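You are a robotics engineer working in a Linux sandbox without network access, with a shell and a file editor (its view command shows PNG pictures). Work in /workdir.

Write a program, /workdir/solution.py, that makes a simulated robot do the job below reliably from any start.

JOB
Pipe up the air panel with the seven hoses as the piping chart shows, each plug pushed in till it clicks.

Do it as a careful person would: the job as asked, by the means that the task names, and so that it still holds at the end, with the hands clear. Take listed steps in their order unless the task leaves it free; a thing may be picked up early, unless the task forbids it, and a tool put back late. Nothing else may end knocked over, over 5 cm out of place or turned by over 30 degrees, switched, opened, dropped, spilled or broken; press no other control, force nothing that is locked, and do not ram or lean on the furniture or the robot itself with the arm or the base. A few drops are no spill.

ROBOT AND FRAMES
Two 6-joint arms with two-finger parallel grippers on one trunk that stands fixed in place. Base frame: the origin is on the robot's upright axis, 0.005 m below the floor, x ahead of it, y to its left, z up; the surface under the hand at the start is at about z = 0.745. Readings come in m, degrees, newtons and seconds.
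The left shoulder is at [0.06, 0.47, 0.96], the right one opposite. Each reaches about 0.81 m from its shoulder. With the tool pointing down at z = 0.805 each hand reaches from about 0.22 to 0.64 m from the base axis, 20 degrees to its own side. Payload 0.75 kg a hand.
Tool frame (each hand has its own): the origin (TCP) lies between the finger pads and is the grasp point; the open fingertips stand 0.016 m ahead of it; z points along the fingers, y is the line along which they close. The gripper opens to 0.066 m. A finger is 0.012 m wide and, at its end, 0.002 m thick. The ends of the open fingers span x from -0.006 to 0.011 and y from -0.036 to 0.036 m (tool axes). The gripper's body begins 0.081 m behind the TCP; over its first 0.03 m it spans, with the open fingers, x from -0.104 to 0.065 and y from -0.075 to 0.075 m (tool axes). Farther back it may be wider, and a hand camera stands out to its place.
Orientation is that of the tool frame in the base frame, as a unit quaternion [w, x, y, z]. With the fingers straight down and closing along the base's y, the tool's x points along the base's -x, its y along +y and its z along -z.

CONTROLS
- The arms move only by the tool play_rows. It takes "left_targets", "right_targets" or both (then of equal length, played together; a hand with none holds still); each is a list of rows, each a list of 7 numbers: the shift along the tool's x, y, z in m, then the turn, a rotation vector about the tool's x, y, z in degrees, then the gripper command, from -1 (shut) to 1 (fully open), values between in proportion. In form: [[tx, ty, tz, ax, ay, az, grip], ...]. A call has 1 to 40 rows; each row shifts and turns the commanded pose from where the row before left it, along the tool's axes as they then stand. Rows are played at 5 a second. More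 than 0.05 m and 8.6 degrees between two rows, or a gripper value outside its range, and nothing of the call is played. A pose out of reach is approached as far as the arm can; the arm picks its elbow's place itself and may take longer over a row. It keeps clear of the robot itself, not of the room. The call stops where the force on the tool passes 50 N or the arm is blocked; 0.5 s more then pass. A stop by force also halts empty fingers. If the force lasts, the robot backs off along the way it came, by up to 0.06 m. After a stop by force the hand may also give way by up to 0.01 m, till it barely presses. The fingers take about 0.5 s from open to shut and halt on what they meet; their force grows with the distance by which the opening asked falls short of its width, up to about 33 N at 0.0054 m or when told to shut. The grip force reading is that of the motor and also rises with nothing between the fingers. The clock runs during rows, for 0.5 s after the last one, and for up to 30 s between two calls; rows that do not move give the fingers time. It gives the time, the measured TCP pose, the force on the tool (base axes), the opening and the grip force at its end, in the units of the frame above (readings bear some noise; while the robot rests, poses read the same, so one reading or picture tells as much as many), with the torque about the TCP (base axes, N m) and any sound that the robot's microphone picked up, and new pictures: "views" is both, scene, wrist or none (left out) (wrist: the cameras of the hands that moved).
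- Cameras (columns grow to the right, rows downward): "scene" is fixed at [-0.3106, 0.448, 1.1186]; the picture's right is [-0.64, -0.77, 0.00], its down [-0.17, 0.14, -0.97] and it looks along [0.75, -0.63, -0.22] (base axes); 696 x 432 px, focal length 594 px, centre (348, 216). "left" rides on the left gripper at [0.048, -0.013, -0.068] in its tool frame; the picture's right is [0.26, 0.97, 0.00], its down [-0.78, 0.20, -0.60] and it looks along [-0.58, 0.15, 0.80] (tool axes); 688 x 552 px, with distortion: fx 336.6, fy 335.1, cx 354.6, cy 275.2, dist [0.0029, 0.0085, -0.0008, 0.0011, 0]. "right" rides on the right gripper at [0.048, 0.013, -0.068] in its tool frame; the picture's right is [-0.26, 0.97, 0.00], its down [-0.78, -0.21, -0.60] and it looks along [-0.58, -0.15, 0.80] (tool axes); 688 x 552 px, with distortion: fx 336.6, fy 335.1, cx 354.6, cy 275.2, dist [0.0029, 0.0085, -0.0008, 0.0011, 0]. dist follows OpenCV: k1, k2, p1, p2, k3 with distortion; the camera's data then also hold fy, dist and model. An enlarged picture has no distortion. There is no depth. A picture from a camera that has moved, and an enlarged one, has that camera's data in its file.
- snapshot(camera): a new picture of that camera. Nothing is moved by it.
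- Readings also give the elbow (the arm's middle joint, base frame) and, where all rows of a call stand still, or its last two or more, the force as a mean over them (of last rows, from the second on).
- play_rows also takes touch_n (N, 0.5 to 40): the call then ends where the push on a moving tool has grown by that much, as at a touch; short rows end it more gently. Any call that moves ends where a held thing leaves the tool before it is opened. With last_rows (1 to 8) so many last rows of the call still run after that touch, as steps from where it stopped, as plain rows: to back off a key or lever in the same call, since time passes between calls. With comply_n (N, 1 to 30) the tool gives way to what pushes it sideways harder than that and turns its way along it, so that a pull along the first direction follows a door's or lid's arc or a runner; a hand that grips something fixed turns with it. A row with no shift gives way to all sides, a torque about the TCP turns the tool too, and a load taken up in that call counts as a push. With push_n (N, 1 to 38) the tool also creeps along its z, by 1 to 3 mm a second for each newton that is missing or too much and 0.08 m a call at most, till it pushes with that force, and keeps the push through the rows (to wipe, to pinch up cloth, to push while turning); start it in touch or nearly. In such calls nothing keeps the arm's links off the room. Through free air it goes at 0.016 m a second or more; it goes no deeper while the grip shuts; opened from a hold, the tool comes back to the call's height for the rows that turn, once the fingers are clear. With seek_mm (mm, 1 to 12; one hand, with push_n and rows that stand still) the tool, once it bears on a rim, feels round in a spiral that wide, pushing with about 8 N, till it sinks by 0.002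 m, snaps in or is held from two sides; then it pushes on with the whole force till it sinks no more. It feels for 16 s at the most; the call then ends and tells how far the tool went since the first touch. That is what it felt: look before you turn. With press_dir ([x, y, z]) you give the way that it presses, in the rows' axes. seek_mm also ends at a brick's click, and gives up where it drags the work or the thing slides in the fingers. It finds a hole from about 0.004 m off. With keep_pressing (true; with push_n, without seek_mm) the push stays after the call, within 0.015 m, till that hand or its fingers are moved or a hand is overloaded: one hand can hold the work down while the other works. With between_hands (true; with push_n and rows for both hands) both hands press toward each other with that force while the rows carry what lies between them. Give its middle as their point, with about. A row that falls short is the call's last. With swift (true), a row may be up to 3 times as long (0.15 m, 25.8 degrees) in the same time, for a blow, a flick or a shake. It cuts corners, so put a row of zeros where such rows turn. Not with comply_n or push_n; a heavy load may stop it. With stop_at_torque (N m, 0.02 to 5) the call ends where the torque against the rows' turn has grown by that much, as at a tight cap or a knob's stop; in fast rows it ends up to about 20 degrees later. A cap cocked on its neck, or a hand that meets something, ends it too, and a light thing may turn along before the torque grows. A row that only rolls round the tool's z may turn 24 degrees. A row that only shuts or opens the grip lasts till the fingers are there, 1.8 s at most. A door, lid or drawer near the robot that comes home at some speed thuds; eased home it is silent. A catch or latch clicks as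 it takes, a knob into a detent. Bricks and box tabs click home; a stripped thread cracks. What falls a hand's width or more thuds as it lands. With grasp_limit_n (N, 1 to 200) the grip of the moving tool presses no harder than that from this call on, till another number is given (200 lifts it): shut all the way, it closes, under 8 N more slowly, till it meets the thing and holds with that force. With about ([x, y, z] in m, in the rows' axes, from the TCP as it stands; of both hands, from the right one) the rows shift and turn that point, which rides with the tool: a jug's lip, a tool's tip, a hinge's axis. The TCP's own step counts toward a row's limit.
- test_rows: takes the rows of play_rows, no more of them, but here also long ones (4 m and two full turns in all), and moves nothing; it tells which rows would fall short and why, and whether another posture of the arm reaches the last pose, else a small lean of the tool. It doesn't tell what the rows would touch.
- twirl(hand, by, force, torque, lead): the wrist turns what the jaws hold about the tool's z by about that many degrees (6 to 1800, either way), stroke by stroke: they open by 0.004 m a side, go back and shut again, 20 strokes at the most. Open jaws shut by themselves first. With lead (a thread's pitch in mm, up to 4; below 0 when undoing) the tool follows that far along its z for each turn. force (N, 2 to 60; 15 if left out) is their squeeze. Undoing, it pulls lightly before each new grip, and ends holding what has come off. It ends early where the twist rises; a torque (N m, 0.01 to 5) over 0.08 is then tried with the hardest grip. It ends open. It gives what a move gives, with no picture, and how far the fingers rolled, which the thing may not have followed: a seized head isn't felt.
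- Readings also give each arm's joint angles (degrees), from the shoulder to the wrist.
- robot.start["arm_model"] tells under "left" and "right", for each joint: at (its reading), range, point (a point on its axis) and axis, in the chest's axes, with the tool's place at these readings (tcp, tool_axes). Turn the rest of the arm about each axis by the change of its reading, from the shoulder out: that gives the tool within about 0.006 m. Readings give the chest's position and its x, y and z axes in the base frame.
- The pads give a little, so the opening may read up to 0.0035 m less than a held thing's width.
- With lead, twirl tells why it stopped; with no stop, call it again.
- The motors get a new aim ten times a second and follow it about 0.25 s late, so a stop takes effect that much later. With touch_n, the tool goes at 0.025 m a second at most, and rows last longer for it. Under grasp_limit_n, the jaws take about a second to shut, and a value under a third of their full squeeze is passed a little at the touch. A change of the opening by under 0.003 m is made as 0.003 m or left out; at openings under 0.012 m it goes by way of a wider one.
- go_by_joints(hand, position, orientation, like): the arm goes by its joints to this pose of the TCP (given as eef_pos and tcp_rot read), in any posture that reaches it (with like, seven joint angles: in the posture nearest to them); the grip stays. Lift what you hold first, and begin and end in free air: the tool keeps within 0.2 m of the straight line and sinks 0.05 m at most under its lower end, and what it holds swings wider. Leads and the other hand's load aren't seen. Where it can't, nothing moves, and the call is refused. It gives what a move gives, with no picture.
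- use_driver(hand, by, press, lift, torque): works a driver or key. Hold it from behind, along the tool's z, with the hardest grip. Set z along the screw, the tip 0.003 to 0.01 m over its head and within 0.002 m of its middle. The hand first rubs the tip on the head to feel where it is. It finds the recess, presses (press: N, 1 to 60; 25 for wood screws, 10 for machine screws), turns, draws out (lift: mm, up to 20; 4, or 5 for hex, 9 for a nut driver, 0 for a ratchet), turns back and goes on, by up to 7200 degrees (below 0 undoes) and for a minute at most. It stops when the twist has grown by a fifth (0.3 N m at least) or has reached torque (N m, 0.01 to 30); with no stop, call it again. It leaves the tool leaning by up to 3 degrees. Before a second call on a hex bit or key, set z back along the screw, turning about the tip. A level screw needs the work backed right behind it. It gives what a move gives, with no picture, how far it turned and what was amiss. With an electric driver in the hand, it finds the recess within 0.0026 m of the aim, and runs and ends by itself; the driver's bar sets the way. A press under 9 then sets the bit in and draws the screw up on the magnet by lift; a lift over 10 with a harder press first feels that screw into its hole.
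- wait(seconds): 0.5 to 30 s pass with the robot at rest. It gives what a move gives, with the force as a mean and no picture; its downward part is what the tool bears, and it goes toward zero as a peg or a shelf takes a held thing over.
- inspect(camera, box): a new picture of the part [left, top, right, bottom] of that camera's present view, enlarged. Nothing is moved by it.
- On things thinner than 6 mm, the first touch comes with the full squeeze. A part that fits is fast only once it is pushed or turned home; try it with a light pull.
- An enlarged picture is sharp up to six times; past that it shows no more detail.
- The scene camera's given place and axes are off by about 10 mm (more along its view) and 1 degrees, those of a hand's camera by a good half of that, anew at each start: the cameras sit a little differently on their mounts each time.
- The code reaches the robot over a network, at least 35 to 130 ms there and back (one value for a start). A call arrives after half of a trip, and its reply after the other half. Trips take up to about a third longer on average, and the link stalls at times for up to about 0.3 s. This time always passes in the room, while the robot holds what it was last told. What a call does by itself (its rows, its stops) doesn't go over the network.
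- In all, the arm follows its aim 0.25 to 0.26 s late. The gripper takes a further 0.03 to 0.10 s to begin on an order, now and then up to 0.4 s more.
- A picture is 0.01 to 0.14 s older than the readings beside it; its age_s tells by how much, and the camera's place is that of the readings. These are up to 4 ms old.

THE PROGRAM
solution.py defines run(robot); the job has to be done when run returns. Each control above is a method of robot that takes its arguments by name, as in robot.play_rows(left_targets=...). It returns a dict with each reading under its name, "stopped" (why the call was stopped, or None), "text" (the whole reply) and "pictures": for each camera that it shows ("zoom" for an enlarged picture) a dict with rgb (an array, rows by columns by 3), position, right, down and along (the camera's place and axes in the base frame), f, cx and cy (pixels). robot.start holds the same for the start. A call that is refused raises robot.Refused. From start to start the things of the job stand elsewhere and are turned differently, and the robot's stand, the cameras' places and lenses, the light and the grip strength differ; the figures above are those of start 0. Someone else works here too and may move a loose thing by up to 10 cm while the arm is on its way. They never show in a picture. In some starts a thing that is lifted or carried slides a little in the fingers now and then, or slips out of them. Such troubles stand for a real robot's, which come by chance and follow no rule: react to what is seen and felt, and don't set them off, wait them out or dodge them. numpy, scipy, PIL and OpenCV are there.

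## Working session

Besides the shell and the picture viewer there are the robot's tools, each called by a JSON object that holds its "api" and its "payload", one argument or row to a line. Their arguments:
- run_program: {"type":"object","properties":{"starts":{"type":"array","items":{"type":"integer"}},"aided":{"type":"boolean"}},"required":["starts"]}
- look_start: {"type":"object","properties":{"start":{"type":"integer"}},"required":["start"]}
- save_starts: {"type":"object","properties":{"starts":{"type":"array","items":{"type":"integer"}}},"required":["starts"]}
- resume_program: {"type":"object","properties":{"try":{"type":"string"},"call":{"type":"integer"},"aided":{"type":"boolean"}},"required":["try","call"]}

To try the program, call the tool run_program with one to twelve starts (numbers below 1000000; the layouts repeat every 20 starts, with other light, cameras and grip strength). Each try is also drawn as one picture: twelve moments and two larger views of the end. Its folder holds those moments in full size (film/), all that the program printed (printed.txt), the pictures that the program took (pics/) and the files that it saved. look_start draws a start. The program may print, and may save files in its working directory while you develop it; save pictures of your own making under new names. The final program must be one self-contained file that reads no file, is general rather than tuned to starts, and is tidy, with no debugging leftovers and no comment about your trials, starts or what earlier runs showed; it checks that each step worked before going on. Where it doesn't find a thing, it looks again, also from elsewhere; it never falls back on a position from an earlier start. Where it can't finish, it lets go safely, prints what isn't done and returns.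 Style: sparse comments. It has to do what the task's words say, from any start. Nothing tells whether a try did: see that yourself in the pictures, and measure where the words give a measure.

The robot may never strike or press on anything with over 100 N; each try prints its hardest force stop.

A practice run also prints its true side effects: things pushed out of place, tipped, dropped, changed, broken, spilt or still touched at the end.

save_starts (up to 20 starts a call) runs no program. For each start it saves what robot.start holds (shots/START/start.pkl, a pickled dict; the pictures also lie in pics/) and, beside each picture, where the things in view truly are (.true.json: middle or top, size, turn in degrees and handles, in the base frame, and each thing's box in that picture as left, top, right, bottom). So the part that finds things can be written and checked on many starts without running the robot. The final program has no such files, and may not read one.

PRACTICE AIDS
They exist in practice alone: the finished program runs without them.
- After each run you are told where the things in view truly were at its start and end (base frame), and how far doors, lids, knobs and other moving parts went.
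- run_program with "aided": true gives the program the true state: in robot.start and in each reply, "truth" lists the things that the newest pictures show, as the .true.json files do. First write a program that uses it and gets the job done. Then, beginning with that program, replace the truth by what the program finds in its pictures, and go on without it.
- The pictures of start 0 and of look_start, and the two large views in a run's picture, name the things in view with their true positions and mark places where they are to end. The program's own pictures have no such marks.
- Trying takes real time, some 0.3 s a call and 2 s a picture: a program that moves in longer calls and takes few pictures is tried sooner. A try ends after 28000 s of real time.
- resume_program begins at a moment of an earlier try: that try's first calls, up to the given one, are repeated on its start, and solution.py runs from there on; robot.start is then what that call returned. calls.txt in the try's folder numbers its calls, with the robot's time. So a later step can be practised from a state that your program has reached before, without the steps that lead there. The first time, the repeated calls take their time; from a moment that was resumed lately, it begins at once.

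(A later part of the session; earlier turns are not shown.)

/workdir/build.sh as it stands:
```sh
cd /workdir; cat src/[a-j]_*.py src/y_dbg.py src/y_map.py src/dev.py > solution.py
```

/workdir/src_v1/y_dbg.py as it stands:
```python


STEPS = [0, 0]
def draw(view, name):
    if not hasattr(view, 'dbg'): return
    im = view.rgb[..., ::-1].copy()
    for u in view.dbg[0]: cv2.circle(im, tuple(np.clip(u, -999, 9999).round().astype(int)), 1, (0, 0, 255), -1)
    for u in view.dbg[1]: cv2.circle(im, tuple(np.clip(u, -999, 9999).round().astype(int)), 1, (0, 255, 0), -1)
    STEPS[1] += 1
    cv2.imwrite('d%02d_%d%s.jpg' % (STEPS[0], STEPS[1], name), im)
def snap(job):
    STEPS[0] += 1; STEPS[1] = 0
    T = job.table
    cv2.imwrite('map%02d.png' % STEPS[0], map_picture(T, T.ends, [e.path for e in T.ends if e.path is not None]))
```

```bash
cd /workdir && cat src/f_table.py
```

```text
COLOURS = list(HUES)
LENGTHS = {"blue": 0.392, "yellow": 0.285, "red": 0.325, "green": 0.333}
PARTNER = {a: b for _, *pair in CHART for a, b in (pair, pair[::-1])}
STEP, NO_WAY = 3 * MM, 45.0


def patch(along, across):
    return np.stack(np.meshgrid(along, across), -1).reshape(-1, 2) * MM


def laid_out(offsets, centre, angle):
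    """Offsets (along, across) placed at centres with headings; they become the last axis but one."""
    way = heading(np.asarray(angle))[..., None, :2]
    return np.asarray(centre)[..., None, :2] + offsets[:, :1] * way + offsets[:, 1:] * way[..., ::-1] * [-1, 1]


def matchings(items):
    if not items:
        yield []
    for k in range(1, len(items)):
        for rest in matchings(items[1:k] + items[k + 1:]):
            yield [(items[0], items[k])] + rest


def resample(line, count):
    run = np.r_[0, np.cumsum(norm(np.diff(line, axis=0)))]
    return np.stack([np.interp(np.linspace(0, run[-1], count), run, v) for v in line.T], -1)


def bearing(v):
    return np.arctan2(v[..., 1], v[..., 0])


class End:
    """A plug, loose on the table or in a port; score tells how well it was seen."""

    def __init__(self, colour, centre, angle, port=None, score=1.0):
        self.colour, self.centre, self.angle, self.port, self.score = colour, centre, angle, port, score

    def along(self, distance):
        return self.centre + distance * heading(self.angle)


class Hose:
    """Two ends and the course between them; sure tells how clearly they belong together."""

    POINTS = 41

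    def __init__(self, ends, path, sure):
        self.ends, self.colour, self.sure = ends, ends[0].colour, sure
        tips = [end.along(0 if end.port is None else 0.015)[:2] for end in ends]
        self.course = resample(np.vstack([tips[0], path, tips[1]]), 6 * self.POINTS - 5)
        self.line, self.length = self.course[::6], LENGTHS[self.colour] + 2 * FERRULE_END
        self.free = [k for k in (0, -1) if ends[k].port is None]
        self.ports, self.covers = None, {}

    def turning(self, yaw):
        """How far the hose will turn from end to end once both plugs point this way."""
        a, b = (end.angle for end in self.ends)
        angles = np.r_[a + np.pi, bearing(np.diff(self.course, axis=0)), b]
        return wrap(np.diff(angles)).sum() + wrap(a - yaw) - wrap(b - yaw)


class Table:
    """A map of the hoses' colours in front of the panel, one millimetre a cell."""

    SHAPE = (520, 1240)

    def __init__(self, panel):
        self.panel, self.layers, self.ends, self.hoses, self.filled = panel, {}, [], [], {}
        self.corner = np.array([0.11, panel.par[1] - 0.95, panel.table + 5 * MM])
        self.points = self.corner + np.moveaxis(np.indices(self.SHAPE + (1,))[..., 0], 0, -1) * MM
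        local = panel.local(self.points)
        self.area = (local[..., 0] < -14 * MM) & (local[..., 1] < 0.25) & (local[..., 1] > -0.93)

    def sample(self, field, points, outside=0.0):
        cells = np.moveaxis((points[..., :2] - self.corner[:2]) / MM, -1, 0)
        return ndi.map_coordinates(field, cells, order=1, cval=outside)

    def paint(self, field, end, half_length, half_width, value):
        box = laid_out(CORNERS * 2 * [half_length, half_width], end.centre, end.angle)
        cv2.fillConvexPoly(field, np.int32(16 * (box - self.corner[:2])[:, ::-1] / MM), value, shift=4)

    def cells(self, line):
        return [np.int32(np.round((line - self.corner[:2])[:, ::-1] / MM))]

    def outline(self, line):
        """Distance from a hose's course; below zero inside its loop."""
        blank = np.ones(self.SHAPE, np.uint8)
        distance = cv2.distanceTransform(cv2.polylines(blank, self.cells(line), False, 0), cv2.DIST_L2, 5) * MM
        return np.where(cv2.fillPoly(blank, self.cells(line), 0), distance, -distance)

    def take(self, views):
        for station, view in views.items():
            first, last = np.clip((view.eye[1] - self.corner[1]) / MM + np.array([-260, 260]), 0, self.SHAPE[1] - 2)
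            part = np.s_[:, int(first):int(last) + 2]
            uv = view.project(self.points[part]).astype(np.float32)
            seen = self.area[part] & (cv2.remap(np.uint8(~view.arm.blind), uv, None, cv2.INTER_NEAREST) > 0)
            if seen.sum() > 5000:
                rgb = cv2.remap(view.rgb, uv, None, cv2.INTER_LINEAR)
                grey = np.median(rgb[seen], axis=0)
                scores = [cv2.morphologyEx(score, cv2.MORPH_TOPHAT, np.ones((35, 35))) for score in colour_scores(rgb, grey)]
                slant = np.where(seen, np.abs(self.points[part][..., 1] - view.eye[1]), 1.0)
                self.layers[station] = view, grey, part, slant, scores
        least = np.ones(self.SHAPE)
        for _, _, part, slant, _ in self.layers.values():
            least[part] = np.minimum(least[part], slant)
        self.seen, self.scores = least < 1, np.zeros((4,) + self.SHAPE, np.float32)
        for _, _, part, slant, scores in self.layers.values():
            for total, score in zip(self.scores, scores):
                total[part] = np.maximum(total[part], score * (slant < np.minimum(least[part] + 0.016, 1)))

    def nearest_view(self, point):
        return min(self.layers.values(), key=lambda layer: abs(layer[0].eye[1] - point[1]))[:2]

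    def seat(self, port):
        return self.panel.mouth(port) - 11 * MM * self.panel.inward

    def mapped(self, point):
        """Where a point above the table shows on the map."""
        eye = self.nearest_view(point)[0].eye
        return eye + (point - eye) * (eye[2] - self.corner[2]) / (eye[2] - point[2])

    def in_port(self, port):
        return End(self.filled[port], self.mapped(self.seat(port)), self.panel.yaw, port)

    def loop(self, colour, ports):
        """The course that a hose takes between two ports."""
        a, b = (self.seat(p) - FERRULE_END * self.panel.inward for p in ports)
        t = np.linspace(0, 1, 41)[:, None]
        loops = (a + (b - a) * t * t * (3 - 2 * t)
                 - np.arange(0.05, 0.3, 0.005)[:, None, None] * 3 * t * (1 - t) * self.panel.inward)
        best = np.abs(norm(np.diff(loops, axis=1)).sum(1) - LENGTHS[colour]).argmin()
        return np.vstack([self.panel.mouth(ports[0]), loops[best], self.panel.mouth(ports[1])])[:, :2]

    def shows_plug(self, port):
        view, grey = self.nearest_view(self.seat(port))
        spots = view.project(self.seat(port) + np.arange(-8, 1, 2)[:, None] * MM * self.panel.inward)
        score = colour_scores(view.rgb, grey)[COLOURS.index(self.filled[port])]
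        return ndi.map_coordinates(score, spots.T[::-1], order=1).mean()

    def lying(self, colour, place, angle, score):
        return End(colour, np.r_[place, self.panel.table + SLEEVE_R * self.panel.scale], wrap(angle), score=score)

    def find_plugs(self, colour, count):
        s, k = self.panel.scale, COLOURS.index(colour)
        own, others = self.scores[k].copy(), np.delete(self.scores, k, 0).max(0)
        for port in self.filled:
            if self.filled[port] == colour:
                self.paint(own, self.in_port(port), 18 * MM, 12 * MM, 0)
        inside = patch(np.linspace(-10.5, 10.5, 8), np.linspace(-5, 5, 5)) * s
        sides = patch(np.linspace(-10, 10, 6), [-9.5, 9.5]) * s
        beyond = patch([-18, -15.5, 15.5, 18], np.linspace(-5, 5, 5)) * s
        tail = patch(np.linspace(21.5, 29, 6), [0]) * s
        angles, plugs = np.radians(np.arange(0, 180, 5)), []
        cells = np.argwhere(ndi.uniform_filter(own, 11) > 0.5)
        centres = self.corner[:2] + cells[cells.sum(1) % 2 == 0] * MM

        def fits(places):
            mean = [self.sample(field, laid_out(offsets, places[:, None], angles)).mean(-1)
                    for field, offsets in ((own, inside), (others, inside), (own, sides), (own, beyond))]
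            return mean[0] + 0.6 * np.minimum(mean[1], 0.3) - 0.45 * mean[2] - 0.8 * mean[3]

        score = fits(centres)
        while len(plugs) < count and score.size and score.max() > 0.6:
            i, j = np.unravel_index(score.argmax(), score.shape)
            fan = angles[j] + np.array([[0], [np.pi]]) + np.radians([-10, -5, 0, 5, 10])
            hose = self.sample(own, laid_out(tail, centres[i], fan)).mean(-1).max(-1)
            plugs.append(self.lying(colour, centres[i], angles[j] + np.pi * (hose[0] > hose[1]), score[i, j]))
            if abs(hose[0] - hose[1]) < 0.55:
                self.doubtful.append(plugs[-1])
            plugs[-1].tag = '%.2f %.1f' % (score.max(), abs(hose[0] - hose[1]))  # dbg
            self.paint(own, plugs[-1], 12 * MM, 6 * MM, 0)
            near = norm(centres - centres[i]) < 0.035
            score[near] = fits(centres[near])
        return plugs

    def hose_cost(self, colour):
        k = COLOURS.index(colour)
        own, cover = self.scores[k].copy(), np.delete(self.scores, k, 0).max(0)
        for end in self.ends:
            if end.colour == colour:
                self.paint(own, end, 13 * MM, 8 * MM, 0)
            self.paint(cover, end, 22 * MM, 4 * MM, 0.7)
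        own /= np.maximum(0.5, cv2.dilate(own, np.ones((5, 5))))
        return 1 - np.maximum.reduce([own, 0.7 * cv2.dilate(cover, np.ones((3, 3))), np.float32(0.65) * ~self.seen])

    def trace(self, start, ends, cost):
        """Follow the hose from a plug by a beam search: the cheapest way to each other plug, and to none."""
        back, length = -(FERRULE_END + 2 * MM) * self.panel.scale, LENGTHS[start.colour]
        tails, angles = np.array([e.along(back)[:2] for e in ends]), np.array([e.angle for e in ends])
        raised = np.array([e.port is not None for e in ends]) * 1.0
        lengths, leeway = np.array([[length], [0.035]]) + [[0.012], [0.025]] * (raised + (start.port is not None))
        turns = np.array([-0.3, -0.18, -0.1, -0.04, 0, 0.04, 0.1, 0.18, 0.3])
        place = laid_out(patch([0], [-4, -2, 0, 2, 4]), start.along(back), start.angle)
        angle, total = np.full(5, start.angle + np.pi), np.array([1.0, 0.3, 0, 0.3, 1.0])
        history, best = [], {}
        for n in range(1, int(1.2 * length / STEP)):
            angle = (angle[:, None] + turns).ravel()
            parent = np.arange(len(angle)) // len(turns)
            place = place[parent] + STEP * heading(angle)[:, :2]
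            total = (total[:, None] + 5 * turns ** 2).ravel() + self.sample(cost, place, 0.35)
            order = total.argsort()
            key = np.int64(np.c_[place / (1.5 * MM), angle / 0.12] + 4096) @ [1, 1 << 14, 1 << 28]
            order = order[np.sort(np.unique(key[order], return_index=True)[1])]
            region = np.int64(place[order] / 0.012 + 512) @ [1, 1024]
            grouped, rank = region.argsort(kind="stable"), np.empty(len(order), int)
            rank[grouped] = np.arange(len(order)) - np.searchsorted(region[grouped], region[grouped])
            order = order[(rank < 30) & (total[order] < total.min() + 16)][:900]
            place, angle, total = place[order], angle[order], total[order]
            history.append((place, parent[order]))
            closing = (total[:, None] + (norm(place[:, None] - tails) / ((4 + 3 * raised) * MM)) ** 2
                       + (wrap(angle[:, None] - angles) / 0.4) ** 2 + ((n * STEP / lengths - 1) / leeway) ** 2)
            for end, column in zip(ends, closing.T):
                if end is not start and column.min() < best.get(end, (NO_WAY,))[0]:
                    best[end] = column.min(), n, column.argmin()
            if n * STEP < 0.95 * length:
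                best[None] = total[0], n, 0
        found = {}
        for end, (value, n, i) in best.items():
            path = []
            for place, parent in history[n - 1::-1]:
                path.append(place[i])
                i = parent[i]
            found[end] = value, np.array(path[::-1])
        return found

    def orient(self, plug, ends, cost):
        """Turn a plug round if its hose is better followed from its other end."""
        prices = {}
        for plug.angle in (plug.angle, wrap(plug.angle + np.pi)):
            prices[plug.angle] = (min(value + 5 * (end is None) for end, (value, _) in self.trace(plug, ends, cost).items())
                                  - 1.5 * np.cos(plug.angle - self.panel.yaw))
        plug.angle = min(prices, key=prices.get)

    def join(self, a, b, ways, sure):
        """The hose between two ends; where the second isn't seen, it is taken to be where the hose runs out."""
        if b is None:
            path = ways[a][None][1]
            way = unit(path[-1] - path[-6])
            return Hose([a, self.lying(a.colour, path[-1] + 0.035 * way, bearing(way), 0.0)], path, sure)
        halves = [ways[end][None][1][:int(0.45 * LENGTHS[a.colour] / STEP)] for end in (a, b)]
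        found = [(NO_WAY, np.vstack([halves[0], halves[1][::-1]]))]
        found += [(ways[x][y][0], ways[x][y][1][::step]) for x, y, step in ((a, b, 1), (b, a, -1)) if y in ways[x]]
        return Hose([a, b], min(found, key=lambda way: way[0])[1], sure)

    def pair(self, colour, count, cost, before):
        """Find which ends belong together, from the hoses' courses and from what was known before."""
        ends = [e for e in self.ends if e.colour == colour]
        for plug in self.doubtful:
            if plug in ends:
                self.orient(plug, ends, cost)
        ways = {end: self.trace(end, ends, cost) for end in ends}

        def link(a, b):
            return min(ways[a].get(b, (NO_WAY,))[0], ways[b].get(a, (NO_WAY,))[0])

        ends = [a for a in ends if a.score > 0.76 or any(link(a, b) < 25 for b in ends)]
        price = np.full((count, count), 0.6 * NO_WAY)
        for (i, a), (j, b) in itertools.combinations(enumerate(ends), 2):
            price[i, j] = link(a, b) if a.port is None or b.port is None else 1000
            for old in before:
                for x, y in (old.ends, old.ends[::-1]):
                    shifts = norm(np.array([x.centre - a.centre, y.centre - b.centre])[:, :2])
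                    price[i, j] -= (old.colour == colour) * min(old.sure, 15) / np.prod(1 + (shifts / 0.04) ** 2)
        ranked = sorted((sum(price[p] for p in pairs), pairs) for pairs in matchings(list(range(count))))
        for i, j in ranked[0][1]:
            sure = min([value for value, pairs in ranked if (i, j) not in pairs] + [np.inf]) - ranked[0][0]
            if i < len(ends):
                self.hoses.append(self.join(ends[i], ends[j] if j < len(ends) else None, ways, sure))
                ends[i].tag = getattr(ends[i], 'tag', '') + ' p%.0f s%.0f' % (price[i, j], min(sure, 99))  # dbg

    def find_covers(self, hose):
        """Note the hoses that lie on this one, and at which of its points."""
        own = self.sample(self.scores[COLOURS.index(hose.colour)], hose.course)
        for other in self.hoses:
            meeting = norm(hose.course[:, None] - other.course).min(1) < 3 * MM
            if other.colour == hose.colour:
                under = meeting & (len(hose.free) == 2 > len(other.free))
            else:
                under = meeting & (self.sample(self.scores[COLOURS.index(other.colour)], hose.course) > own + 0.35)
            if under.any():
                hose.covers[other] = np.flatnonzero(under) // 6

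    def identify(self):
        """Find all hoses anew; True if every plug is accounted for."""
        before, self.hoses, self.ends, self.doubtful, counts = self.hoses, [], [], [], {}
        for colour in COLOURS:
            ports = [port for c, *pair in CHART if c == colour for port in pair]
            empty = sum(port not in self.filled for port in ports)
            held = [self.in_port(port) for port in ports if port in self.filled and PARTNER[port] not in self.filled]
            self.ends += self.find_plugs(colour, empty) + held
            counts[colour] = empty + len(held)
        costs = {colour: self.hose_cost(colour) for colour in COLOURS}
        for colour in COLOURS:
            if any(end.colour == colour for end in self.ends):
                self.pair(colour, counts[colour], costs[colour], before)
        found = sum(end.score > 0 for hose in self.hoses for end in hose.ends)
        for colour, *ports in CHART:
            if all(port in self.filled for port in ports):
                ends = [self.in_port(port) for port in ports]
                self.hoses.append(self.join(*ends, {end: self.trace(end, ends, costs[colour]) for end in ends}, 0.0))
        self.clutter, self.raised = np.maximum(self.scores.max(0), ~self.area), np.zeros(self.SHAPE, np.float32)
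        for hose in self.hoses:
            self.find_covers(hose)
            for k, half in ((0, hose.line[:21]), (-1, hose.line[20:])):
                if k in hose.free:
                    self.paint(self.clutter, hose.ends[k], 24 * MM, 2.5 * MM, 1)
                else:
                    cv2.polylines(self.raised, self.cells(half), False, 1, 6)
        return found == sum(counts.values())

    def crowding(self, centre, angle, inner, outer):
        """How much lies or hangs where the fingers come down, so many millimetres to either side."""
        strip = np.arange(inner, outer + 0.1, 1.5)
        offsets = patch(np.arange(-10, 5, 2), np.r_[strip, -strip])
        above = np.array([self.mapped(centre + h * MM * UP) for h in (8, 20, 32, 44)])
        hanging = self.sample(self.raised, laid_out(offsets, above, angle)).max(1) * [1, 1, 0.7, 0.35]
        return max(np.sort(self.sample(self.clutter, laid_out(offsets, centre, angle), 1.0))[-3:].mean(), hanging.max())

    def room(self, hose):
        """Distance from all but this hose."""
        field = self.clutter.copy()
        cv2.polylines(field, self.cells(hose.course), False, 0, 10)
        for k in hose.free:
            self.paint(field, hose.ends[k], 27 * MM, 10 * MM, 0)
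        for other in self.hoses:
            if other is not hose:
                cv2.polylines(field, self.cells(other.course), False, 1, 4)
        return cv2.distanceTransform(np.uint8((field < 0.4) & self.area), cv2.DIST_L2, 5) * MM
```

```bash
cd /workdir && cat src/g_plan.py
```

```text
Shift = namedtuple("Shift", "arm plug point R radius target turned height")
Connect = namedtuple("Connect", "arm plug port pitch roll opening")
CARRY, DRAG = 0.085, 0.034


def grip_point(centre, R, radius):
    """TCP place for taking a lying round thing as deep as the table allows."""
    p = centre - R @ [1 * MM, 0, 12 * MM]
    lowest = p[..., 2] + (R[..., 2, :] @ fingers(2 * radius).reshape(-1, 3).T).min(-1)
    return p + R[..., 2] * (np.maximum(0, centre[..., 2] - radius - lowest) / R[..., 2, 2])[..., None]


def usual_roll(arm, point):
    return -arm.side * np.clip(30 - 90 * point[1] * arm.side, 0, 30)


def reach_cost(arm, p, R):
    room = arm.chain.solve(p, R)[1]
    return np.where(room > 0.06, (np.maximum(0, 0.35 - room) / 0.25) ** 2, np.inf)


def ramp(value, start, full):
    return np.clip((value - start) / (full - start), 0, 1)


def grid(*axes):
    return [v.ravel() for v in np.meshgrid(*axes, indexing="ij")]


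class Reach:
    """What it costs each arm to take a plug from the table and to push it into a port."""

    PITCHES, ROLLS = np.array([10, 15, 20, 25, 30]), np.array([0, -8, 8, -15, 15])
    HAND = np.vstack([*fingers(0.024), *([x, y, -0.081] for x in (-0.03, 0.065) for y in (-0.075, 0.075)), [0.07, 0, -0.05]])
    FIRST, CELL, COUNT = np.array([0.2, -0.76, -np.pi]), np.array([0.03, 0.04, np.pi / 9]), (16, 39, 19)

    def __init__(self, arms, table):
        self.arms, self.table, self.panel, self.failed = arms, table, table.panel, []
        self.pushes = {(arm, port): self.push_costs(arm, port) for arm in arms for port in PARTNER}
        x, y, angle = (self.FIRST + self.CELL * np.argwhere(np.ones(self.COUNT))).T
        centres = np.c_[x, y, np.full(len(x), self.panel.table + SLEEVE_R)]
        self.chart = {arm: self.grip_costs(arm, centres, tool_axes(np.degrees(angle), 17), SLEEVE_R).clip(0, 9).reshape(self.COUNT)
                      for arm in arms}

    def push_costs(self, arm, port):
        point = self.table.seat(port)
        pitch, roll = grid(self.PITCHES, -arm.side * np.arange(0, 41, 8))
        R = tool_axes(np.degrees(self.panel.yaw), pitch, roll)
        cost = reach_cost(arm, point - 0.012 * R[..., 2], R) + ((roll - usual_roll(arm, point)) / 15) ** 2
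        lever = abs(np.cross(point - arm.chain.shoulder, self.panel.inward)[2])
        return cost.reshape(len(self.PITCHES), -1).min(1) + (max(0, lever - 0.4) / 0.07) ** 2

    def push(self, arm, port):
        return self.pushes[arm, port] + 1.5 * min(2, self.failed.count((arm, port)))

    def grip_costs(self, arm, centre, R, radius):
        p = grip_point(centre, R, radius)
        x, y, z = np.moveaxis(self.panel.local(p[..., None, :] + self.HAND @ np.swapaxes(R, -1, -2)), -1, 0)
        hits = (x > -0.022) & (y < 0.06) & (y > -0.76) & (z < np.where(y > -0.03, 0.05, 0.02))
        return np.where(hits.any(-1), np.inf, reach_cost(arm, p, R))

    def way(self, plug, port):
        """The best way to take a plug to a port: (cost, arm, pitch, roll)."""
        pitch, roll = grid(self.PITCHES, self.ROLLS)
        R, ways = tool_axes(np.degrees(plug.angle), pitch, roll), []
        for arm in self.arms:
            cost = (np.repeat(self.push(arm, port), len(self.ROLLS)) + self.grip_costs(arm, plug.centre, R, SLEEVE_R)
                    + (roll / 11) ** 2 + ((pitch - 15) / 14) ** 2)
            ways.append((cost.min(), arm, pitch[cost.argmin()], roll[cost.argmin()]))
        return min(ways, key=lambda way: way[0])

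    def estimate(self, places, angles, port):
        """The same roughly, for many places; where no arm can do it, nearer to the port is better."""
        cells = ((np.c_[places, wrap(angles)] - self.FIRST) / self.CELL).T
        cost = np.min([ndi.map_coordinates(self.chart[arm], cells, order=1, cval=9) + self.push(arm, port).min()
                       for arm in self.arms], axis=0)
        return 0.3 * np.minimum(cost, 7) + ramp(cost, 4.5, 7) * (3 + 25 * norm(places - self.table.seat(port)[:2]))


class Planner:
    """Chooses the next step. A hose is laid only over hoses that it won't trap, and a plug is carried
    only where its hose won't hook another; till then hoses are shifted on the table."""

    def __init__(self, arms, table):
        self.arms, self.table, self.panel, self.reach = arms, table, table.panel, Reach(arms, table)
        self.tried, self.shifts = [], 0
        self.loops = {}
        for colour, a, b in CHART:
            self.loops[a] = self.loops[b] = table.outline(table.loop(colour, (a, b)))

    def failures(self, point):
        return sum(norm(spot[:2] - point[:2]) < 0.015 for spot in self.tried)

    def assign(self):
        """Give each unfinished hose its ports, so that it will lie without a twist."""
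        hoses = [hose for hose in self.table.hoses if hose.free]
        vacant = [(colour, pair) for colour, *pair in CHART if not any(port in self.table.filled for port in pair)]
        for hose in sorted(hoses, key=lambda hose: -hose.line[:, 1].mean()):
            a, b = (end.port for end in hose.ends)
            if len(hose.free) == 2:
                pair = vacant.pop([colour for colour, _ in vacant].index(hose.colour))[1]
                hose.ports = pair if hose.turning(self.panel.yaw) > 0 else pair[::-1]
            else:
                hose.ports = [PARTNER[b], b] if a is None else [a, PARTNER[a]]
        return hoses

    def snag(self, hose, lines, outline, margin, crossings=None):
        """How badly a hose in these courses is held under another that one of its plugs has to cross."""
        part = np.linspace(0, 1, Hose.POINTS)
        depth = np.min([np.abs(part + k) for k in hose.free], axis=0)
        gaps = self.table.sample(outline, lines, 1.0)
        if crossings is not None and len(hose.free) == 1:
            gaps[..., depth > depth[crossings].max() + 0.05] = 1.0
        routes = [lines[..., k, None, :] * part[:, None] + self.table.seat(hose.ports[k])[:2] * (1 - part[:, None])
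                  for k in hose.free]
        crossed = np.abs(self.table.sample(outline, np.concatenate(routes, -2), 1.0)).min(-1) < margin
        touching = np.abs(gaps) < margin
        return (crossed & touching.any(-1)) * (3.5 + 3 * (touching * depth).max(-1) + 6 * (gaps < margin).mean(-1))

    def badness(self, hose, lines, angles, snares, room, stuck):
        """How ill a hose in these courses lies for being plugged in."""
        table, local = self.table, self.panel.local(lines)
        cost = sum(weight * self.snag(hose, lines, *snare) for weight, *snare in snares)
        cost = cost + 4 * (table.sample(room, lines, 1.0) < 7 * MM).mean(-1) + 25 * np.maximum(0, -0.33 - local[..., 0].min(-1))
        for k in hose.free:
            place, (x, y) = lines[:, k], local[:, k].T
            rest = lines[:, :-12] if k else lines[:, 12:]
            gap = np.minimum(table.sample(room, place), norm(rest - place[:, None]).min(-1) - 3 * MM)
            outside = np.maximum.reduce([0 * x, -0.28 - x, y - 0.16, -0.82 - y, np.abs(place[:, 1]) - 0.66])
            cost = (cost + 4 * ramp(gap, 0.028, 0.012) + 3 * ramp(x, -0.085, -0.04) + 200 * outside
                    + self.reach.estimate(place, angles[k], hose.ports[k])
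                    + 5 * (k in stuck) * ramp(norm(place - hose.line[k]), 0.04, 0.01))
        return cost

    def holds(self, hose):
        """The best place for each arm to take hold of each part of a hose: (cost, index, arm, point, R, radius)."""
        table, last, places, best = self.table, Hose.POINTS - 1, [], {}
        for k in hose.free:
            plug = hose.ends[k]
            places += [(abs(d) * 60, -k * last, plug.along(d), plug.angle, SLEEVE_R)
                       for d in (0, -7 * MM, 7 * MM) if plug.score]
        for i in range(3 if 0 in hose.free else 15, last - (2 if -1 in hose.free else 14)):
            point, angle = np.r_[hose.line[i], self.panel.table + HOSE_R], bearing(hose.line[i + 1] - hose.line[i - 1])
            if self.panel.local(point)[0] > -0.315 and table.sample(table.scores[COLOURS.index(hose.colour)], point[None]) > 0.3:
                places += [(0.7, i, point, angle + turn, HOSE_R) for turn in (0, np.pi)]
        pitch, roll = grid([0, 10, 20, 30], [0, -8, 8])
        for cost, i, point, angle, radius in places:
            inner = radius / MM + 3.5
            cost += (12 * table.crowding(point, angle, inner, inner + 5) + 3 * self.failures(point)
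                     + 1.5 * table.crowding(point, angle, inner + 6, inner + 12))
            R = tool_axes(np.degrees(angle), pitch, roll)
            for arm in self.arms:
                costs = cost + self.reach.grip_costs(arm, point, R, radius) + (pitch / 25) ** 2 + (roll / 10) ** 2
                part = arm, i if radius > HOSE_R else -1 - i // 6
                if costs.min() < best.get(part, (np.inf,))[0]:
                    best[part] = costs.min(), i, arm, point, R[costs.argmin()], radius
        return best.values()

    @staticmethod
    def dragged(hose, i, travel):
        """Roughly the courses of a hose after one of its points has been moved, and the strain on it."""
        lines, strain = hose.line + travel[:, None], np.zeros(len(travel))
        for k, side in ((0, np.arange(i, -1, -1)), (-1, np.arange(i, Hose.POINTS))):
            length, chord = hose.length * (len(side) - 1) / (Hose.POINTS - 1), norm(hose.line[i] - hose.line[k])
            if length:
                span = hose.line[i] + travel - hose.line[k]
                excess = np.maximum(0, norm(span) - max(chord, min(0.95 * length, 0.1 + 0.33 * length)))
                follow = unit(span) * excess[:, None] * (k in hose.free)
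                lines[:, side] += np.linspace(0, 1, len(side))[:, None] * (follow - travel)[:, None]
                strain += 20 * np.maximum(0, travel @ unit(hose.line[side[:8][-1]] - hose.line[i]) - 0.4 * norm(travel))
                strain += 400 * np.maximum(0, norm(span) - max(chord, 0.8 * length)) * (k not in hose.free)
        return lines, strain

    def shift(self, hose, snares, stuck):
        """The move that most betters how a hose lies, and by how much it does."""
        table, room, found = self.table, self.table.room(hose), []
        travel = np.transpose(grid(*[np.arange(-0.3, 0.301, 0.015)] * 2))
        travel = travel[(norm(travel) > 0.025) & (norm(travel) < 0.31)]
        for cost, i, arm, point, R, radius in self.holds(hose):
            lines, strain = self.dragged(hose, i, travel)
            angles = [bearing(lines[:, 0] - lines[:, 2]), bearing(lines[:, -1] - lines[:, -3])]
            plug, turned = None, R
            if radius > HOSE_R:
                plug, angles[i > 0] = hose.ends[i > 0], np.full(len(travel), self.panel.yaw)
                turned = rot(UP * (self.panel.yaw - plug.angle)) @ R
            targets = point + np.c_[travel, np.zeros(len(travel))]
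            routes = point[:2] + np.linspace(0, 1, 30)[:, None, None] * travel
            blocked = table.sample(room, routes).min(0) < radius + 5 * MM
            after = self.badness(hose, lines, angles, snares, room, stuck)
            for other in hose.covers:
                after = after + 6 * (np.abs(table.sample(table.outline(other.line), routes, 1.0)).min(0) < 6 * MM)
            total = (after + cost + strain + 7 * norm(travel) + (0.5 if plug else 2) * blocked
                     + 3 * ramp(table.sample(room, targets), 0.02, 0.01)
                     + 200 * np.maximum(0, np.abs(self.panel.local(targets)[:, 0] + 0.21) - 0.14)
                     + self.reach.grip_costs(arm, targets, np.tile(turned, (len(targets), 1, 1)), radius))
            k = total.argmin()
            found.append((total[k], after[k] + 0.5 * cost,
                          Shift(arm, plug, point, R, radius, targets[k], turned, CARRY if blocked[k] else DRAG)))
            GUESS[total[k]] = lines[k]  # dbg
        total, after, move = min(found, key=lambda f: f[0], default=(np.inf, 0, None))
        now = self.badness(hose, hose.line[None], [np.array([end.angle]) for end in hose.ends], snares, room, stuck)[0]
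        note('  consider', hose.colour, hose.ports, 'now %.1f after %.1f total %.1f' % (now, after, total)); GUESS['best'] = GUESS.get(total)  # dbg
        return (move, now - after) if np.isfinite(total) else (None, -np.inf)

    def connection(self, hose, k):
        """The step that plugs in one end as it lies, and its cost; None if the fingers can't get at it."""
        table, plug, port = self.table, hose.ends[k], hose.ports[k]
        cost, arm, pitch, roll = self.reach.way(plug, port)
        near, wide = (table.crowding(plug.centre, plug.angle, *strip) for strip in ((10, 14), (15, 19)))
        if not plug.score or near > 0.4 or cost > 7:
            return None
        cost = 0.3 * cost + 3 * near + 0.5 * wide + 2 * self.failures(plug.centre)
        if len(hose.free) == 2:
            here, mate, seat = self.panel.local(np.array([plug.centre, hose.ends[-1 - k].centre, table.seat(port)]))
            cost += 2 * ramp((mate[1] - seat[1]) * np.sign(port - PARTNER[port]), 0.035, -0.01)
            cost += 0.8 * ramp(mate[0] + 0.5 * (seat[0] - here[0]), -0.08, -0.03)
        return cost, Connect(arm, plug, port, pitch, roll, 0.025 if wide < 0.3 else 0.021)

    def choose(self):
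        """The hose to work on and the next step, or None."""
        hoses, options = self.assign(), []
        snares = {hose: {other: (1, self.table.outline(other.line), 0.012, at) for other, at in hose.covers.items()}
                  for hose in hoses}
        caught = {hose: {other: self.snag(hose, hose.line, *snare[1:]) for other, snare in snares[hose].items()}
                  for hose in hoses}
        harm = {(a, b): self.snag(b, b.line, self.loops[a.ports[0]], 0.016) * (len(a.free) == 2)
                for a, b in itertools.permutations(hoses, 2)}
        before = {(a, b): harm[a, b] + caught[a].get(b, 0) + 6 * (len(a.free) > len(b.free)) for a, b in harm}
        orders = sorted(((sum(before[pair] for pair in itertools.combinations(order, 2)), order)
                         for order in itertools.permutations(hoses)), key=lambda o: o[0])
        for hose in hoses:
            base = next(cost for cost, order in orders if order[0] is hose) - orders[0][0]
            base += 12 * ramp(hose.sure, 10, 0) * (len(hose.free) == 1)
            trouble = sum(caught[hose].values()) + sum(harm[hose, other] for other in hoses if other is not hose)
            steps = {k: self.connection(hose, k) for k in hose.free}
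            options += [(base + trouble + step[0], hose, step[1]) for step in steps.values() if step]
            stuck = [k for k in hose.free if not steps[k] or self.failures(hose.ends[k].centre)]
            base += 2.5 + 1.2 * self.shifts
            if stuck or any(caught[hose].values()):
                spent = sum(norm(hose.line - spot[:2]).min() < 0.015 for spot in self.tried)
                options.append((base + 0.5 + 0.7 * spent, hose, (list(snares[hose].values()), stuck)))
            ahead = 1, self.loops[hose.ports[0]], 0.022
            options += [(base, other, ([ahead, *snares[other].values()], [])) for other in hoses if harm.get((hose, other))]
        options.sort(key=lambda o: o[0])
        note('  order', [h.ports for h in orders[0][1]], 'options', [(round(float(o[0]), 1), o[2].port if isinstance(o[2], Connect) else o[1].ports) for o in options[:5]])  # dbg
        for _, hose, step in options:
            if not isinstance(step, Connect):
                later = [(0.3, self.loops[other.ports[0]], 0.018) for other in orders[0][1][:orders[0][1].index(hose)]]
                stuck = step[1]
                step, gain = self.shift(hose, step[0] + later, stuck)
                if gain < (-8 if stuck else 0.7):
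                    continue
            self.shifts = 0 if isinstance(step, Connect) else self.shifts + 1
            return hose, step
        return None
```

```bash
cd /workdir && cat src/h_hand.py src/i_ins.py src/j_job.py src/y_dbg.py src/y_map.py src/dev.py
```

```text
class Trouble(Exception):
    """A step has not worked; the hand is to let go and the table to be looked at again."""


def need(ok, what):
    if not ok:
        raise Trouble(what)


class Hand:
    """What one arm does with plugs and hoses."""

    def __init__(self, arm, panel):
        self.arm, self.panel = arm, panel

    def go_over(self, p, R):
        arm = self.arm
        arm.other.park()
        arm.set_opening(0.03)
        need(arm.move(p - 0.1 * R[:, 2] + 0.025 * UP, R), "can't get there")
        need(arm.move(p + 0.048 * UP, R, 0.7, views="wrist"), "can't get over it")
        return arm.view()

    def measure_loose(self, plug, R):
        """Look closely at a lying plug: its middle and its heading."""
        view = self.arm.zoom(self.go_over(grip_point(plug.centre, R, SLEEVE_R), R), plug.centre, 3)
        centre, axis, quality = fit_sleeve(view, plug.colour, plug.centre, rot(UP * plug.angle),
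                                           np.array([0.005, 0.005, 0.003, 0.03, 0.15]), self.panel.scale, 5 * MM)
        note('  loose', (centre - plug.centre) * 1000, 'turn', round(np.degrees(wrap(np.arctan2(axis[1], axis[0]) - plug.angle)), 1), 'tilt', round(axis[2] * 57, 1), 'q', round(quality, 2)); draw(view, 'a')  # dbg
        need(quality > 0.5 and norm((centre - plug.centre)[:2]) < 9 * MM, "the plug isn't where it was")
        return centre, np.arctan2(axis[1], axis[0])

    def close(self, least, most):
        self.arm.set_opening(0)
        need(self.arm.send([self.arm.cmd]), "stopped while gripping")
        note('  width', self.arm.opening, self.arm.reply[self.arm.name + '_grasp_force'])  # dbg
        need(least <= self.arm.opening < most, "the fingers don't hold the right thing")

    def seize(self, point, R, radius, opening):
        arm, p = self.arm, grip_point(point, R, radius)
        arm.set_opening(opening)
        need(arm.approach(p + 0.012 * UP, R, -UP, within=1 * MM) < 3 * MM, "can't come down on it")
        need(arm.advance(p - arm.pose()[0] - UP * (0.5 if radius > HOSE_R else 2.5) * MM), "something is in the way")
        note('  down', (arm.pose()[0] - p) * 1000, end=' ')  # dbg
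        self.close(2 * radius - 4.5 * MM, 2 * radius + 1.5 * MM)

    def measure_held(self, colour, hold):
        """Where the plug sits in the fingers: its middle and axis in tool axes, and the picture used."""
        arm = self.arm
        p, R = arm.pose()
        centre, axis = p + R @ hold[0], R @ hold[1]
        view = arm.zoom(arm.view(), centre + 6 * MM * axis, 3)
        frame = np.array([axis, R[:, 1], np.cross(axis, R[:, 1])]).T
        for search in (4 * MM, 9 * MM):
            c, a, quality = fit_sleeve(view, colour, centre, frame, np.array([0.004, 0.0002, 0.002, 0.08, 0.005]),
                                       self.panel.scale, search)
            if quality > 0.5:
                break
        hold = R.T @ (c - p), R.T @ a
        note('  hold', hold[0] * 1000, 'pitch', np.degrees(np.arctan2(hold[1][2], -hold[1][0])).round(1), 'q', round(quality, 2), arm.opening); draw(view, 'h')  # dbg
        need(quality > 0.4 and arm.opening > 9 * MM, "the plug isn't seen in the fingers")
        need(-9 * MM < hold[0][0] < 8 * MM and hold[0][2] < 15.5 * MM, "the plug has slid in the fingers")
        return hold, view

    def carry(self, p, R, height):
        """Take what is held over to a pose, so high above the table, and let it down there."""
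        arm, level = self.arm, self.panel.table + height
        here, axes = arm.pose()
        if here[2] < level - 5 * MM:
            need(arm.move(np.r_[here[:2], level], axes, 0.4), "stopped while lifting")
        need(arm.move(np.r_[p[:2], level], R, 0.45, straight=True), "stopped on the way")
        need(arm.move(p, R, 0.3), "stopped while lowering")

    def let_go(self):
        arm = self.arm
        arm.set_opening(max(0.013, arm.opening + 9 * MM) if arm.grip == -1 else arm.opening)
        arm.send([arm.cmd, arm.cmd])
        p, R = arm.pose()
        arm.move(p + max(0.03, self.panel.table + 0.09 - p[2]) * unit(UP - R[:, 2]), R, 0.5)

    def shift(self, move):
        """Take a hose or its plug to another place on the table."""
        point = move.point
        if move.plug:
            point = point + self.measure_loose(move.plug, move.R)[0] - move.plug.centre
        else:
            self.go_over(grip_point(point, move.R, move.radius), move.R)
        self.seize(point, move.R, move.radius, 2 * move.radius + 8.5 * MM)
        self.carry(grip_point(move.target, move.turned, move.radius) + 3 * MM * UP, move.turned, move.height)
        self.let_go()

    def connect(self, plug, port, pitch, roll, opening):
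        """Put a plug into a port; True if it clicked."""
        arm = self.arm
        centre, angle = self.measure_loose(plug, tool_axes(np.degrees(plug.angle), pitch, roll))
        R = tool_axes(np.degrees(angle), pitch, roll)
        self.seize(centre, R, SLEEVE_R * self.panel.scale, opening)
        p, R = arm.pose()
        hold = R.T @ (centre - p) * [1, 0, 1], unit(R.T @ heading(angle) * [1, 0, 1])
        try:
            need(arm.move(np.r_[p[:2], self.panel.table + CARRY], R, 0.4, views="wrist"), "stopped while lifting")
            insertion = Insertion(self, plug.colour, port, self.measure_held(plug.colour, hold)[0])
            insertion.enter()
        except Trouble:
            if arm.opening > 9 * MM:
                here, axes = arm.pose()
                arm.move(here - max(0, self.panel.local(here)[0] + 0.07) * self.panel.inward, axes, 0.3)
                self.carry(p + 3 * MM * UP, R, CARRY)
            raise
        insertion.push(28)
        self.let_go()
        return arm.clicked

    def press_home(self, colour, port):
        """Push a plug that sits short in its port with the fingers behind its sleeve; True if it clicked."""
        arm, panel = self.arm, self.panel
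        axis = unit(np.array([-1, 0, 0.39]))
        insertion = Insertion(self, colour, port, (np.array([-3.3, 0, 12.2]) * MM + SLEEVE_HALF * panel.scale * axis, axis))
        centre = insertion.mouth + (8 * MM - STEM_END * panel.scale) * panel.inward
        view = arm.zoom(self.go_over(*insertion.pose(0.02, (0, -0.01))), centre, 3)
        seen, _, quality = fit_sleeve(view, colour, centre, insertion.axes, np.array([0.004, 0.002, 0.001, 0.02, 0.02]),
                                      panel.scale, 5 * MM)
        depth, *offset = (seen - centre) @ insertion.axes + [8 * MM, 0, 0]
        note('  sits', depth * 1000, np.array(offset) * 1000, round(quality, 2), insertion.roll); draw(view, 's')  # dbg
        need(quality > 0.4, "the plug isn't seen in its port")
        arm.set_opening(0.02)
        need(arm.move(*insertion.pose(depth - 6 * MM, (offset[0], 0.02)), 0.4), "can't get over the plug")
        need(arm.approach(*insertion.pose(depth - 2 * MM, offset), panel.inward, 5 * MM) < 2.5 * MM, "can't get behind the sleeve")
        self.close(3.5 * MM, 2 * SLEEVE_R + 1.5 * MM)
        insertion.push(36)
        self.let_go()
        return arm.clicked


class Insertion:
    """Brings a held plug to its port, finds the bore and pushes till it clicks.
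    hold is the plug's middle and axis in tool axes."""

    AIMS = np.array([(0, 0.5), (0, 1.6), (1.6, 1), (-1.6, 1), (0, -1), (0, 3.2)]) * MM
    WIGGLE = [(0, 1), (0, 3.5), (-3, 1.5), (0, -1.5), (3, 1.5), (0, 5)]
    WAIST_TORQUE = 9.2

    def __init__(self, hand, colour, port, hold):
        self.hand, self.arm, self.panel = hand, hand.arm, hand.panel
        self.colour, self.port, self.hold = colour, port, hold
        self.axes, self.mouth = rot(UP * self.panel.yaw), self.panel.mouth(port)
        self.arm.clicked, self.roll = False, 0.0
        self.choose_roll()

    def tip(self):
        """The stem's end against the mouth: depth, across and up."""
        p, R = self.arm.pose()
        return (p + R @ (self.hold[0] + self.hold[1] * STEM_END * self.panel.scale) - self.mouth) @ self.axes

    def pose(self, depth, offset=(0, 0)):
        centre, axis = self.hold
        across = unit(np.array([0, 1.0, 0]) - axis * axis[1])
        R = self.axes @ rot([np.radians(self.roll), 0, 0]) @ np.array([axis, across, np.cross(axis, across)])
        return self.mouth + self.axes @ [depth - STEM_END * self.panel.scale, *offset] - R @ centre, R

    def choose_roll(self):
        costs = {}
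        for self.roll in -self.arm.side * np.arange(0.0, 43, 6):
            costs[self.roll] = (reach_cost(self.arm, *self.pose(0.014))
                                + ((self.roll - usual_roll(self.arm, self.mouth)) / 15) ** 2)
        self.roll = min(costs, key=costs.get)
        need(np.isfinite(costs[self.roll]) and 0 < self.hold[1][2] < 0.65, "the plug sits askew in the fingers")

    def aim(self):
        arm, inward = self.arm, self.panel.inward
        need(arm.approach(*self.pose(-9 * MM), inward, within=2 * MM, views="wrist") < 6 * MM, "can't get before the port")
        self.hold, view = self.hand.measure_held(self.colour, self.hold)
        seen = fit_bore(view, self.panel.mouth(self.port), inward, self.panel.scale)
        note('  roll', self.roll, 'bore', None if seen is None else (seen - self.panel.mouth(self.port)) @ self.axes * 1000); draw(view, 'b')  # dbg
        if seen is not None:
            self.mouth = seen
        self.choose_roll()

    def press(self, force, depth, offset):
        """Command as far beyond a pose as the joints give under this force (port axes). Where the
        first joint would give too much, it is eased by leaning on the bore's wall."""
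        arm, point = self.arm, self.mouth + 4 * MM * self.panel.inward
        levers = np.cross(point - arm.chain.shoulder, self.axes.T)[:, 2]
        excess = levers @ force - np.clip(levers @ force, -self.WAIST_TORQUE, self.WAIST_TORQUE)
        bend = arm.bend(self.axes @ (force - np.array([0, excess / levers[1], 0])), point)
        goal = arm.goal(*self.pose(depth, offset))
        done = goal is not None and arm.send(arm.sweep(goal + arm.lead * [0, 1, 1, 1, 1, 1] + bend, 0.35))
        note('   F', force[0], self.tip() * 1000, force[1:], round(excess, 1), arm.reply[arm.name + '_force'], 'click' * arm.clicked, (arm.reply['stopped'] or '')[25:80])  # dbg
        return done

    def ease(self):
        self.arm.send(self.arm.sweep(self.arm.q, 0.6))

    def try_bore(self, aim):
        arm = self.arm
        need(arm.approach(*self.pose(-1.5 * MM, aim), self.panel.inward, 6 * MM, tries=4) < 3 * MM, "can't line the plug up")
        note('  peck', aim * 1000, self.tip() * 1000, end=' ')  # dbg
        need(arm.advance(self.panel.inward * (5 * MM - self.tip()[0]), 4), "stopped at the port")
        touch = self.tip()
        note(touch * 1000)  # dbg
        need(self.press([7, 0, 1], touch[0] + 1 * MM, touch[1:]), "stopped at the port")
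        return self.tip()[0] > 3.4 * MM and norm(self.tip()[1:]) < 4 * MM

    def enter(self):
        self.hand.carry(*self.pose(-0.022), CARRY)
        for k, aim in enumerate(self.AIMS):
            if k % 2 == 0:
                self.aim()
            if self.try_bore(aim):
                return
            self.ease()
            need(self.arm.move(*self.pose(-7 * MM, self.tip()[1:]), 0.2), "lost the plug at the port")
        raise Trouble("the plug doesn't find the bore")

    def push(self, most):
        """Push ever harder, wiggling so that the stem can't bind, till it clicks or the fingers slide."""
        offset = self.tip()[1:]
        for force, wiggle in zip([11, 14, *range(16, most)], itertools.cycle(self.WIGGLE)):
            depth = self.tip()[0]
            if self.arm.clicked or depth > 0.018 or not self.press([force, *wiggle], min(depth + 2 * MM, 0.014), offset):
                break
        self.ease()


class Job:
    def __init__(self, arms, panel, survey):
        self.arms, self.panel, self.table = arms, panel, Table(panel)
        self.table.take(survey)
        self.planner, self.short, self.stale = Planner(arms, self.table), {}, set()
        self.disturb(panel.mouth(0), panel.mouth(13), by=0.08)
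        self.stale -= set(survey)

    def disturb(self, *points, by=0.02):
        y = np.concatenate([np.atleast_2d(p)[:, 1] for p in points])
        self.stale |= {station for station in STATIONS if y.min() - by - 0.085 < station < y.max() + by + 0.085}

    def look(self, everywhere=False):
        table = self.table
        if everywhere:
            self.disturb(self.panel.mouth(0), self.panel.mouth(13), by=0.16)
        table.take(overlook(self.arms, self.stale))
        self.stale = set()
        note('  shown', {p: round(float(table.shows_plug(p)), 2) for p in table.filled if table.shows_plug(p) < .8})  # dbg
        for port in [p for p in table.filled if table.shows_plug(p) < 0.2]:
            del table.filled[port]
            self.short.pop(port, None)
        if not table.identify() and not everywhere:
            self.look(True)

    def seated(self, port):
        return port in self.table.filled and port not in self.short

    def press_home(self, port):
        reach = self.planner.reach
        arm = min(self.arms, key=lambda arm: reach.push(arm, port)[2])
        note('STEP', STEPS[0], ROBOT.t, 'call', len(ROBOT.log) - 1, 'press', port, arm.name)  # dbg
        reach.failed.append((arm, port))
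        self.short[port] += 1
        self.disturb(self.table.seat(port))
        if Hand(arm, self.panel).press_home(self.table.filled[port], port):
            del self.short[port]

    def do(self, hose, step):
        hand, tried = Hand(step.arm, self.panel), self.planner.tried
        show(self, hose, step)  # dbg
        if isinstance(step, Shift):
            self.disturb(hose.line, step.target)
            tried.append(step.point)
            hand.shift(step)
            return
        self.disturb(hose.line, self.table.seat(step.port))
        tried.append(step.plug.centre)
        if not hand.connect(*step[1:]):
            self.short[step.port] = 0
        self.table.filled[step.port] = hose.colour
        step.plug.centre = self.table.in_port(step.port).centre
        del tried[-1], tried[:2]

    def run(self):
        for _ in range(80):
            self.look(everywhere=len(self.table.filled) == len(PORTS))
            snap(self)  # dbg
            short = [port for port, tries in self.short.items() if tries < 5]
            choice = None if short else self.planner.choose()
            try:
                if short:
                    self.press_home(short[0])
                elif choice:
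                    self.do(*choice)
                else:
                    return
            except Trouble as trouble:
                print(f"Trying again: {trouble}")
                note('TROUBLE', trouble, [(a.reply['stopped'] or '')[25:90] for a in self.arms])  # dbg
                for arm in self.arms:
                    place = arm.pose()[0]
                    if place[2] < self.panel.table + 0.12:
                        self.disturb(place, by=0.1)
                        Hand(arm, self.panel).let_go()


def main(robot):
    arms = [Arm(robot, "left"), Arm(robot, "right")]
    arms[0].other, arms[1].other = arms[::-1]
    panel, job = Panel(arms), None
    survey = calibrate(arms, panel)
    note('panel', panel.par * [1000, 1000, 1000, 57.3, 100])  # dbg
    if survey:
        job = Job(arms, panel, survey)
        job.run()
    for arm in arms:
        arm.park()
    for colour, a, b in CHART:
        if not (job and job.seated(a) and job.seated(b)):
            print(f"Not done: the {colour} hose from {PORTS[a]} to {PORTS[b]}")


STEPS, GUESS = [0, 0], {}
def note(*a, **k):
    with open('dbg.txt', 'a') as f: print(*a, **k, file=f)
def draw(view, name):
    if not hasattr(view, 'dbg'): return
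    im = view.rgb[..., ::-1].copy()
    for u in view.dbg[0]: cv2.circle(im, tuple(np.clip(u, -999, 9999).round().astype(int)), 1, (0, 0, 255), -1)
    for u in view.dbg[1]: cv2.circle(im, tuple(np.clip(u, -999, 9999).round().astype(int)), 1, (0, 255, 0), -1)
    STEPS[1] += 1
    cv2.imwrite('d%02d_%d%s.jpg' % (STEPS[0], STEPS[1], name), im)
def snap(job):
    STEPS[0] += 1; STEPS[1] = 0; GUESS.clear()
    cv2.imwrite('map%02d.png' % STEPS[0], map_picture(job.table))
def show(job, hose, step):
    cv2.imwrite('map%02d.png' % STEPS[0], map_picture(job.table, step))
    head = 'STEP %d %.0f call %d' % (STEPS[0], ROBOT.t, len(ROBOT.log) - 1)
    if isinstance(step, Shift):
        note(head, 'shift', hose.colour, hose.ports, step.arm.name, 'plug' if step.plug else 'hose', (step.point[:2] * 1000).round(), '->', (step.target[:2] * 1000).round(), step.height)
    else:
        note(head, 'connect', hose.colour, (step.plug.centre[:2] * 1000).round(), round(np.degrees(step.plug.angle)), 'to', step.port, step.arm.name, step.pitch, step.roll, 'sure %.0f' % min(99, hose.sure))


def map_picture(T, step=None):
    pal = np.float32([[255, 90, 0], [0, 200, 220], [0, 0, 255], [0, 200, 0]])
    im = 235 + (np.moveaxis(T.scores, 0, -1)[..., None] * (pal - 235)).sum(2)
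    im[~T.seen] = 150
    im = np.uint8(np.clip(im, 0, 255))[::-1, ::-1].copy()
    def px(p): c = (np.asarray(p)[..., :2] - T.corner[:2]) / MM; return np.int32(np.round((np.array(T.SHAPE) - 1 - c)[..., ::-1]))
    for c, *pair in CHART:
        for p in pair: cv2.putText(im, str(p), tuple(px(T.panel.mouth(p) + [.016, .006, 0])), 0, .5, pal[COLOURS.index(c)].tolist(), 2)
    for h in T.hoses:
        cv2.polylines(im, [px(h.course)], False, (0, 0, 0), 1)
        if h.free:
            for at in h.covers.values():
                for i in set(at): cv2.circle(im, tuple(px(h.line[i])), 6, (0, 0, 0), 1)
        for k in h.free:
            e = h.ends[k]
            cv2.arrowedLine(im, tuple(px(e.along(-.012))), tuple(px(e.along(.025))), (255, 0, 255), 1)
            cv2.putText(im, (str(h.ports[k]) if h.ports else '') + ('?%.1f' % e.score if e.score < .8 else ''), tuple(px(e.along(.028))), 0, .45, (0, 0, 0), 1)
    if isinstance(step, Shift):
        cv2.arrowedLine(im, tuple(px(step.point)), tuple(px(step.target)), (200, 0, 200), 2)
        cv2.polylines(im, [px(GUESS['best'])], False, (200, 120, 200), 1)
    elif step: cv2.arrowedLine(im, tuple(px(step.plug.centre)), tuple(px(T.seat(step.port))), (60, 60, 60), 2)
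    return im


import pickle, traceback, time
np.set_printoptions(suppress=True, linewidth=220, precision=2)


class Logged:
    def __init__(s, robot):
        s._r = robot; s.start = robot.start; s.Refused = robot.Refused; s.log = [('start', {}, s.strip(robot.start))]; s.t = 0

    @staticmethod
    def strip(r):
        return {**r, 'pictures': {h: {**p, 'rgb': cv2.imencode('.png', p['rgb'], [cv2.IMWRITE_PNG_COMPRESSION, 1])[1]} for h, p in r.get('pictures', {}).items()}}

    def __getattr__(s, name):
        def f(**k):
            r = getattr(s._r, name)(**k)
            s.log.append((name, k, s.strip(r)))
            s.t = r.get('time_s', s.t)
            return r
        return f


def run(robot):
    global ROBOT
    ROBOT = robot = Logged(robot)
    t = time.time()
    try:
        main(robot)
    except Exception:
        print(traceback.format_exc())
    print('robot time', robot.t, 'real', round(time.time() - t), 'calls', len(robot.log))
    if type(robot._r).__name__ != 'Fake':
        pickle.dump(robot.log, open('log.pkl', 'wb'))
```

```bash
cd /workdir && sed -i 's/(0.5 if plug else 2) \* blocked/(0.5 if plug else 3) * blocked/' src/g_plan.py && sh build.sh && python -c "import solution" && nproc && free -g | head -2 && cat st.sh maps.py pics.py
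```

```text
2
               total        used        free      shared  buff/cache   available
Mem:               3           0           3           0           0           3
# usage: st.sh run step
awk -v n="$2" '/^STEP/{p=($2==n)} /options/{p=0} p' runs/$1/${3:-printed.txt} | sed -E 's/ +/ /g; s/\[ /[/g' | cut -c1-150
import sys,cv2,glob,numpy as np
from mont import mont
d=glob.glob(f'runs/{sys.argv[1]}*')[0]; x0,x1=map(int,sys.argv[2].split(':'))
ims=[]
for n in sys.argv[4:]:
    im=cv2.imread(f'{d}/map{int(n):02d}.png')[20:400,x0:x1].copy(); cv2.putText(im,n,(5,20),0,.7,(0,0,0),2); im[:,-1]=0; im[-1]=0; ims.append(im)
mont(ims,'/tmp/m.png',int(sys.argv[3]))
import sys,pickle,glob,cv2
from mont import mont
ims=[]
for spec in sys.argv[3:]:
    run,a,b=spec.split(':')
    log=pickle.load(open(glob.glob(f'runs/{run}*')[0]+'/log.pkl','rb'))
    for i in range(int(a),int(b)):
        for h,p in log[i][2]['pictures'].items():
            if h=='zoom': continue
            im=cv2.imdecode(p['rgb'],1)[...,::-1].copy(); cv2.putText(im,f'{i}{h[0]}',(5,30),0,1,(255,0,255),2); ims.append(im)
print(len(ims)); mont(ims,'/tmp/m.png',int(sys.argv[1]),int(sys.argv[2]))
```

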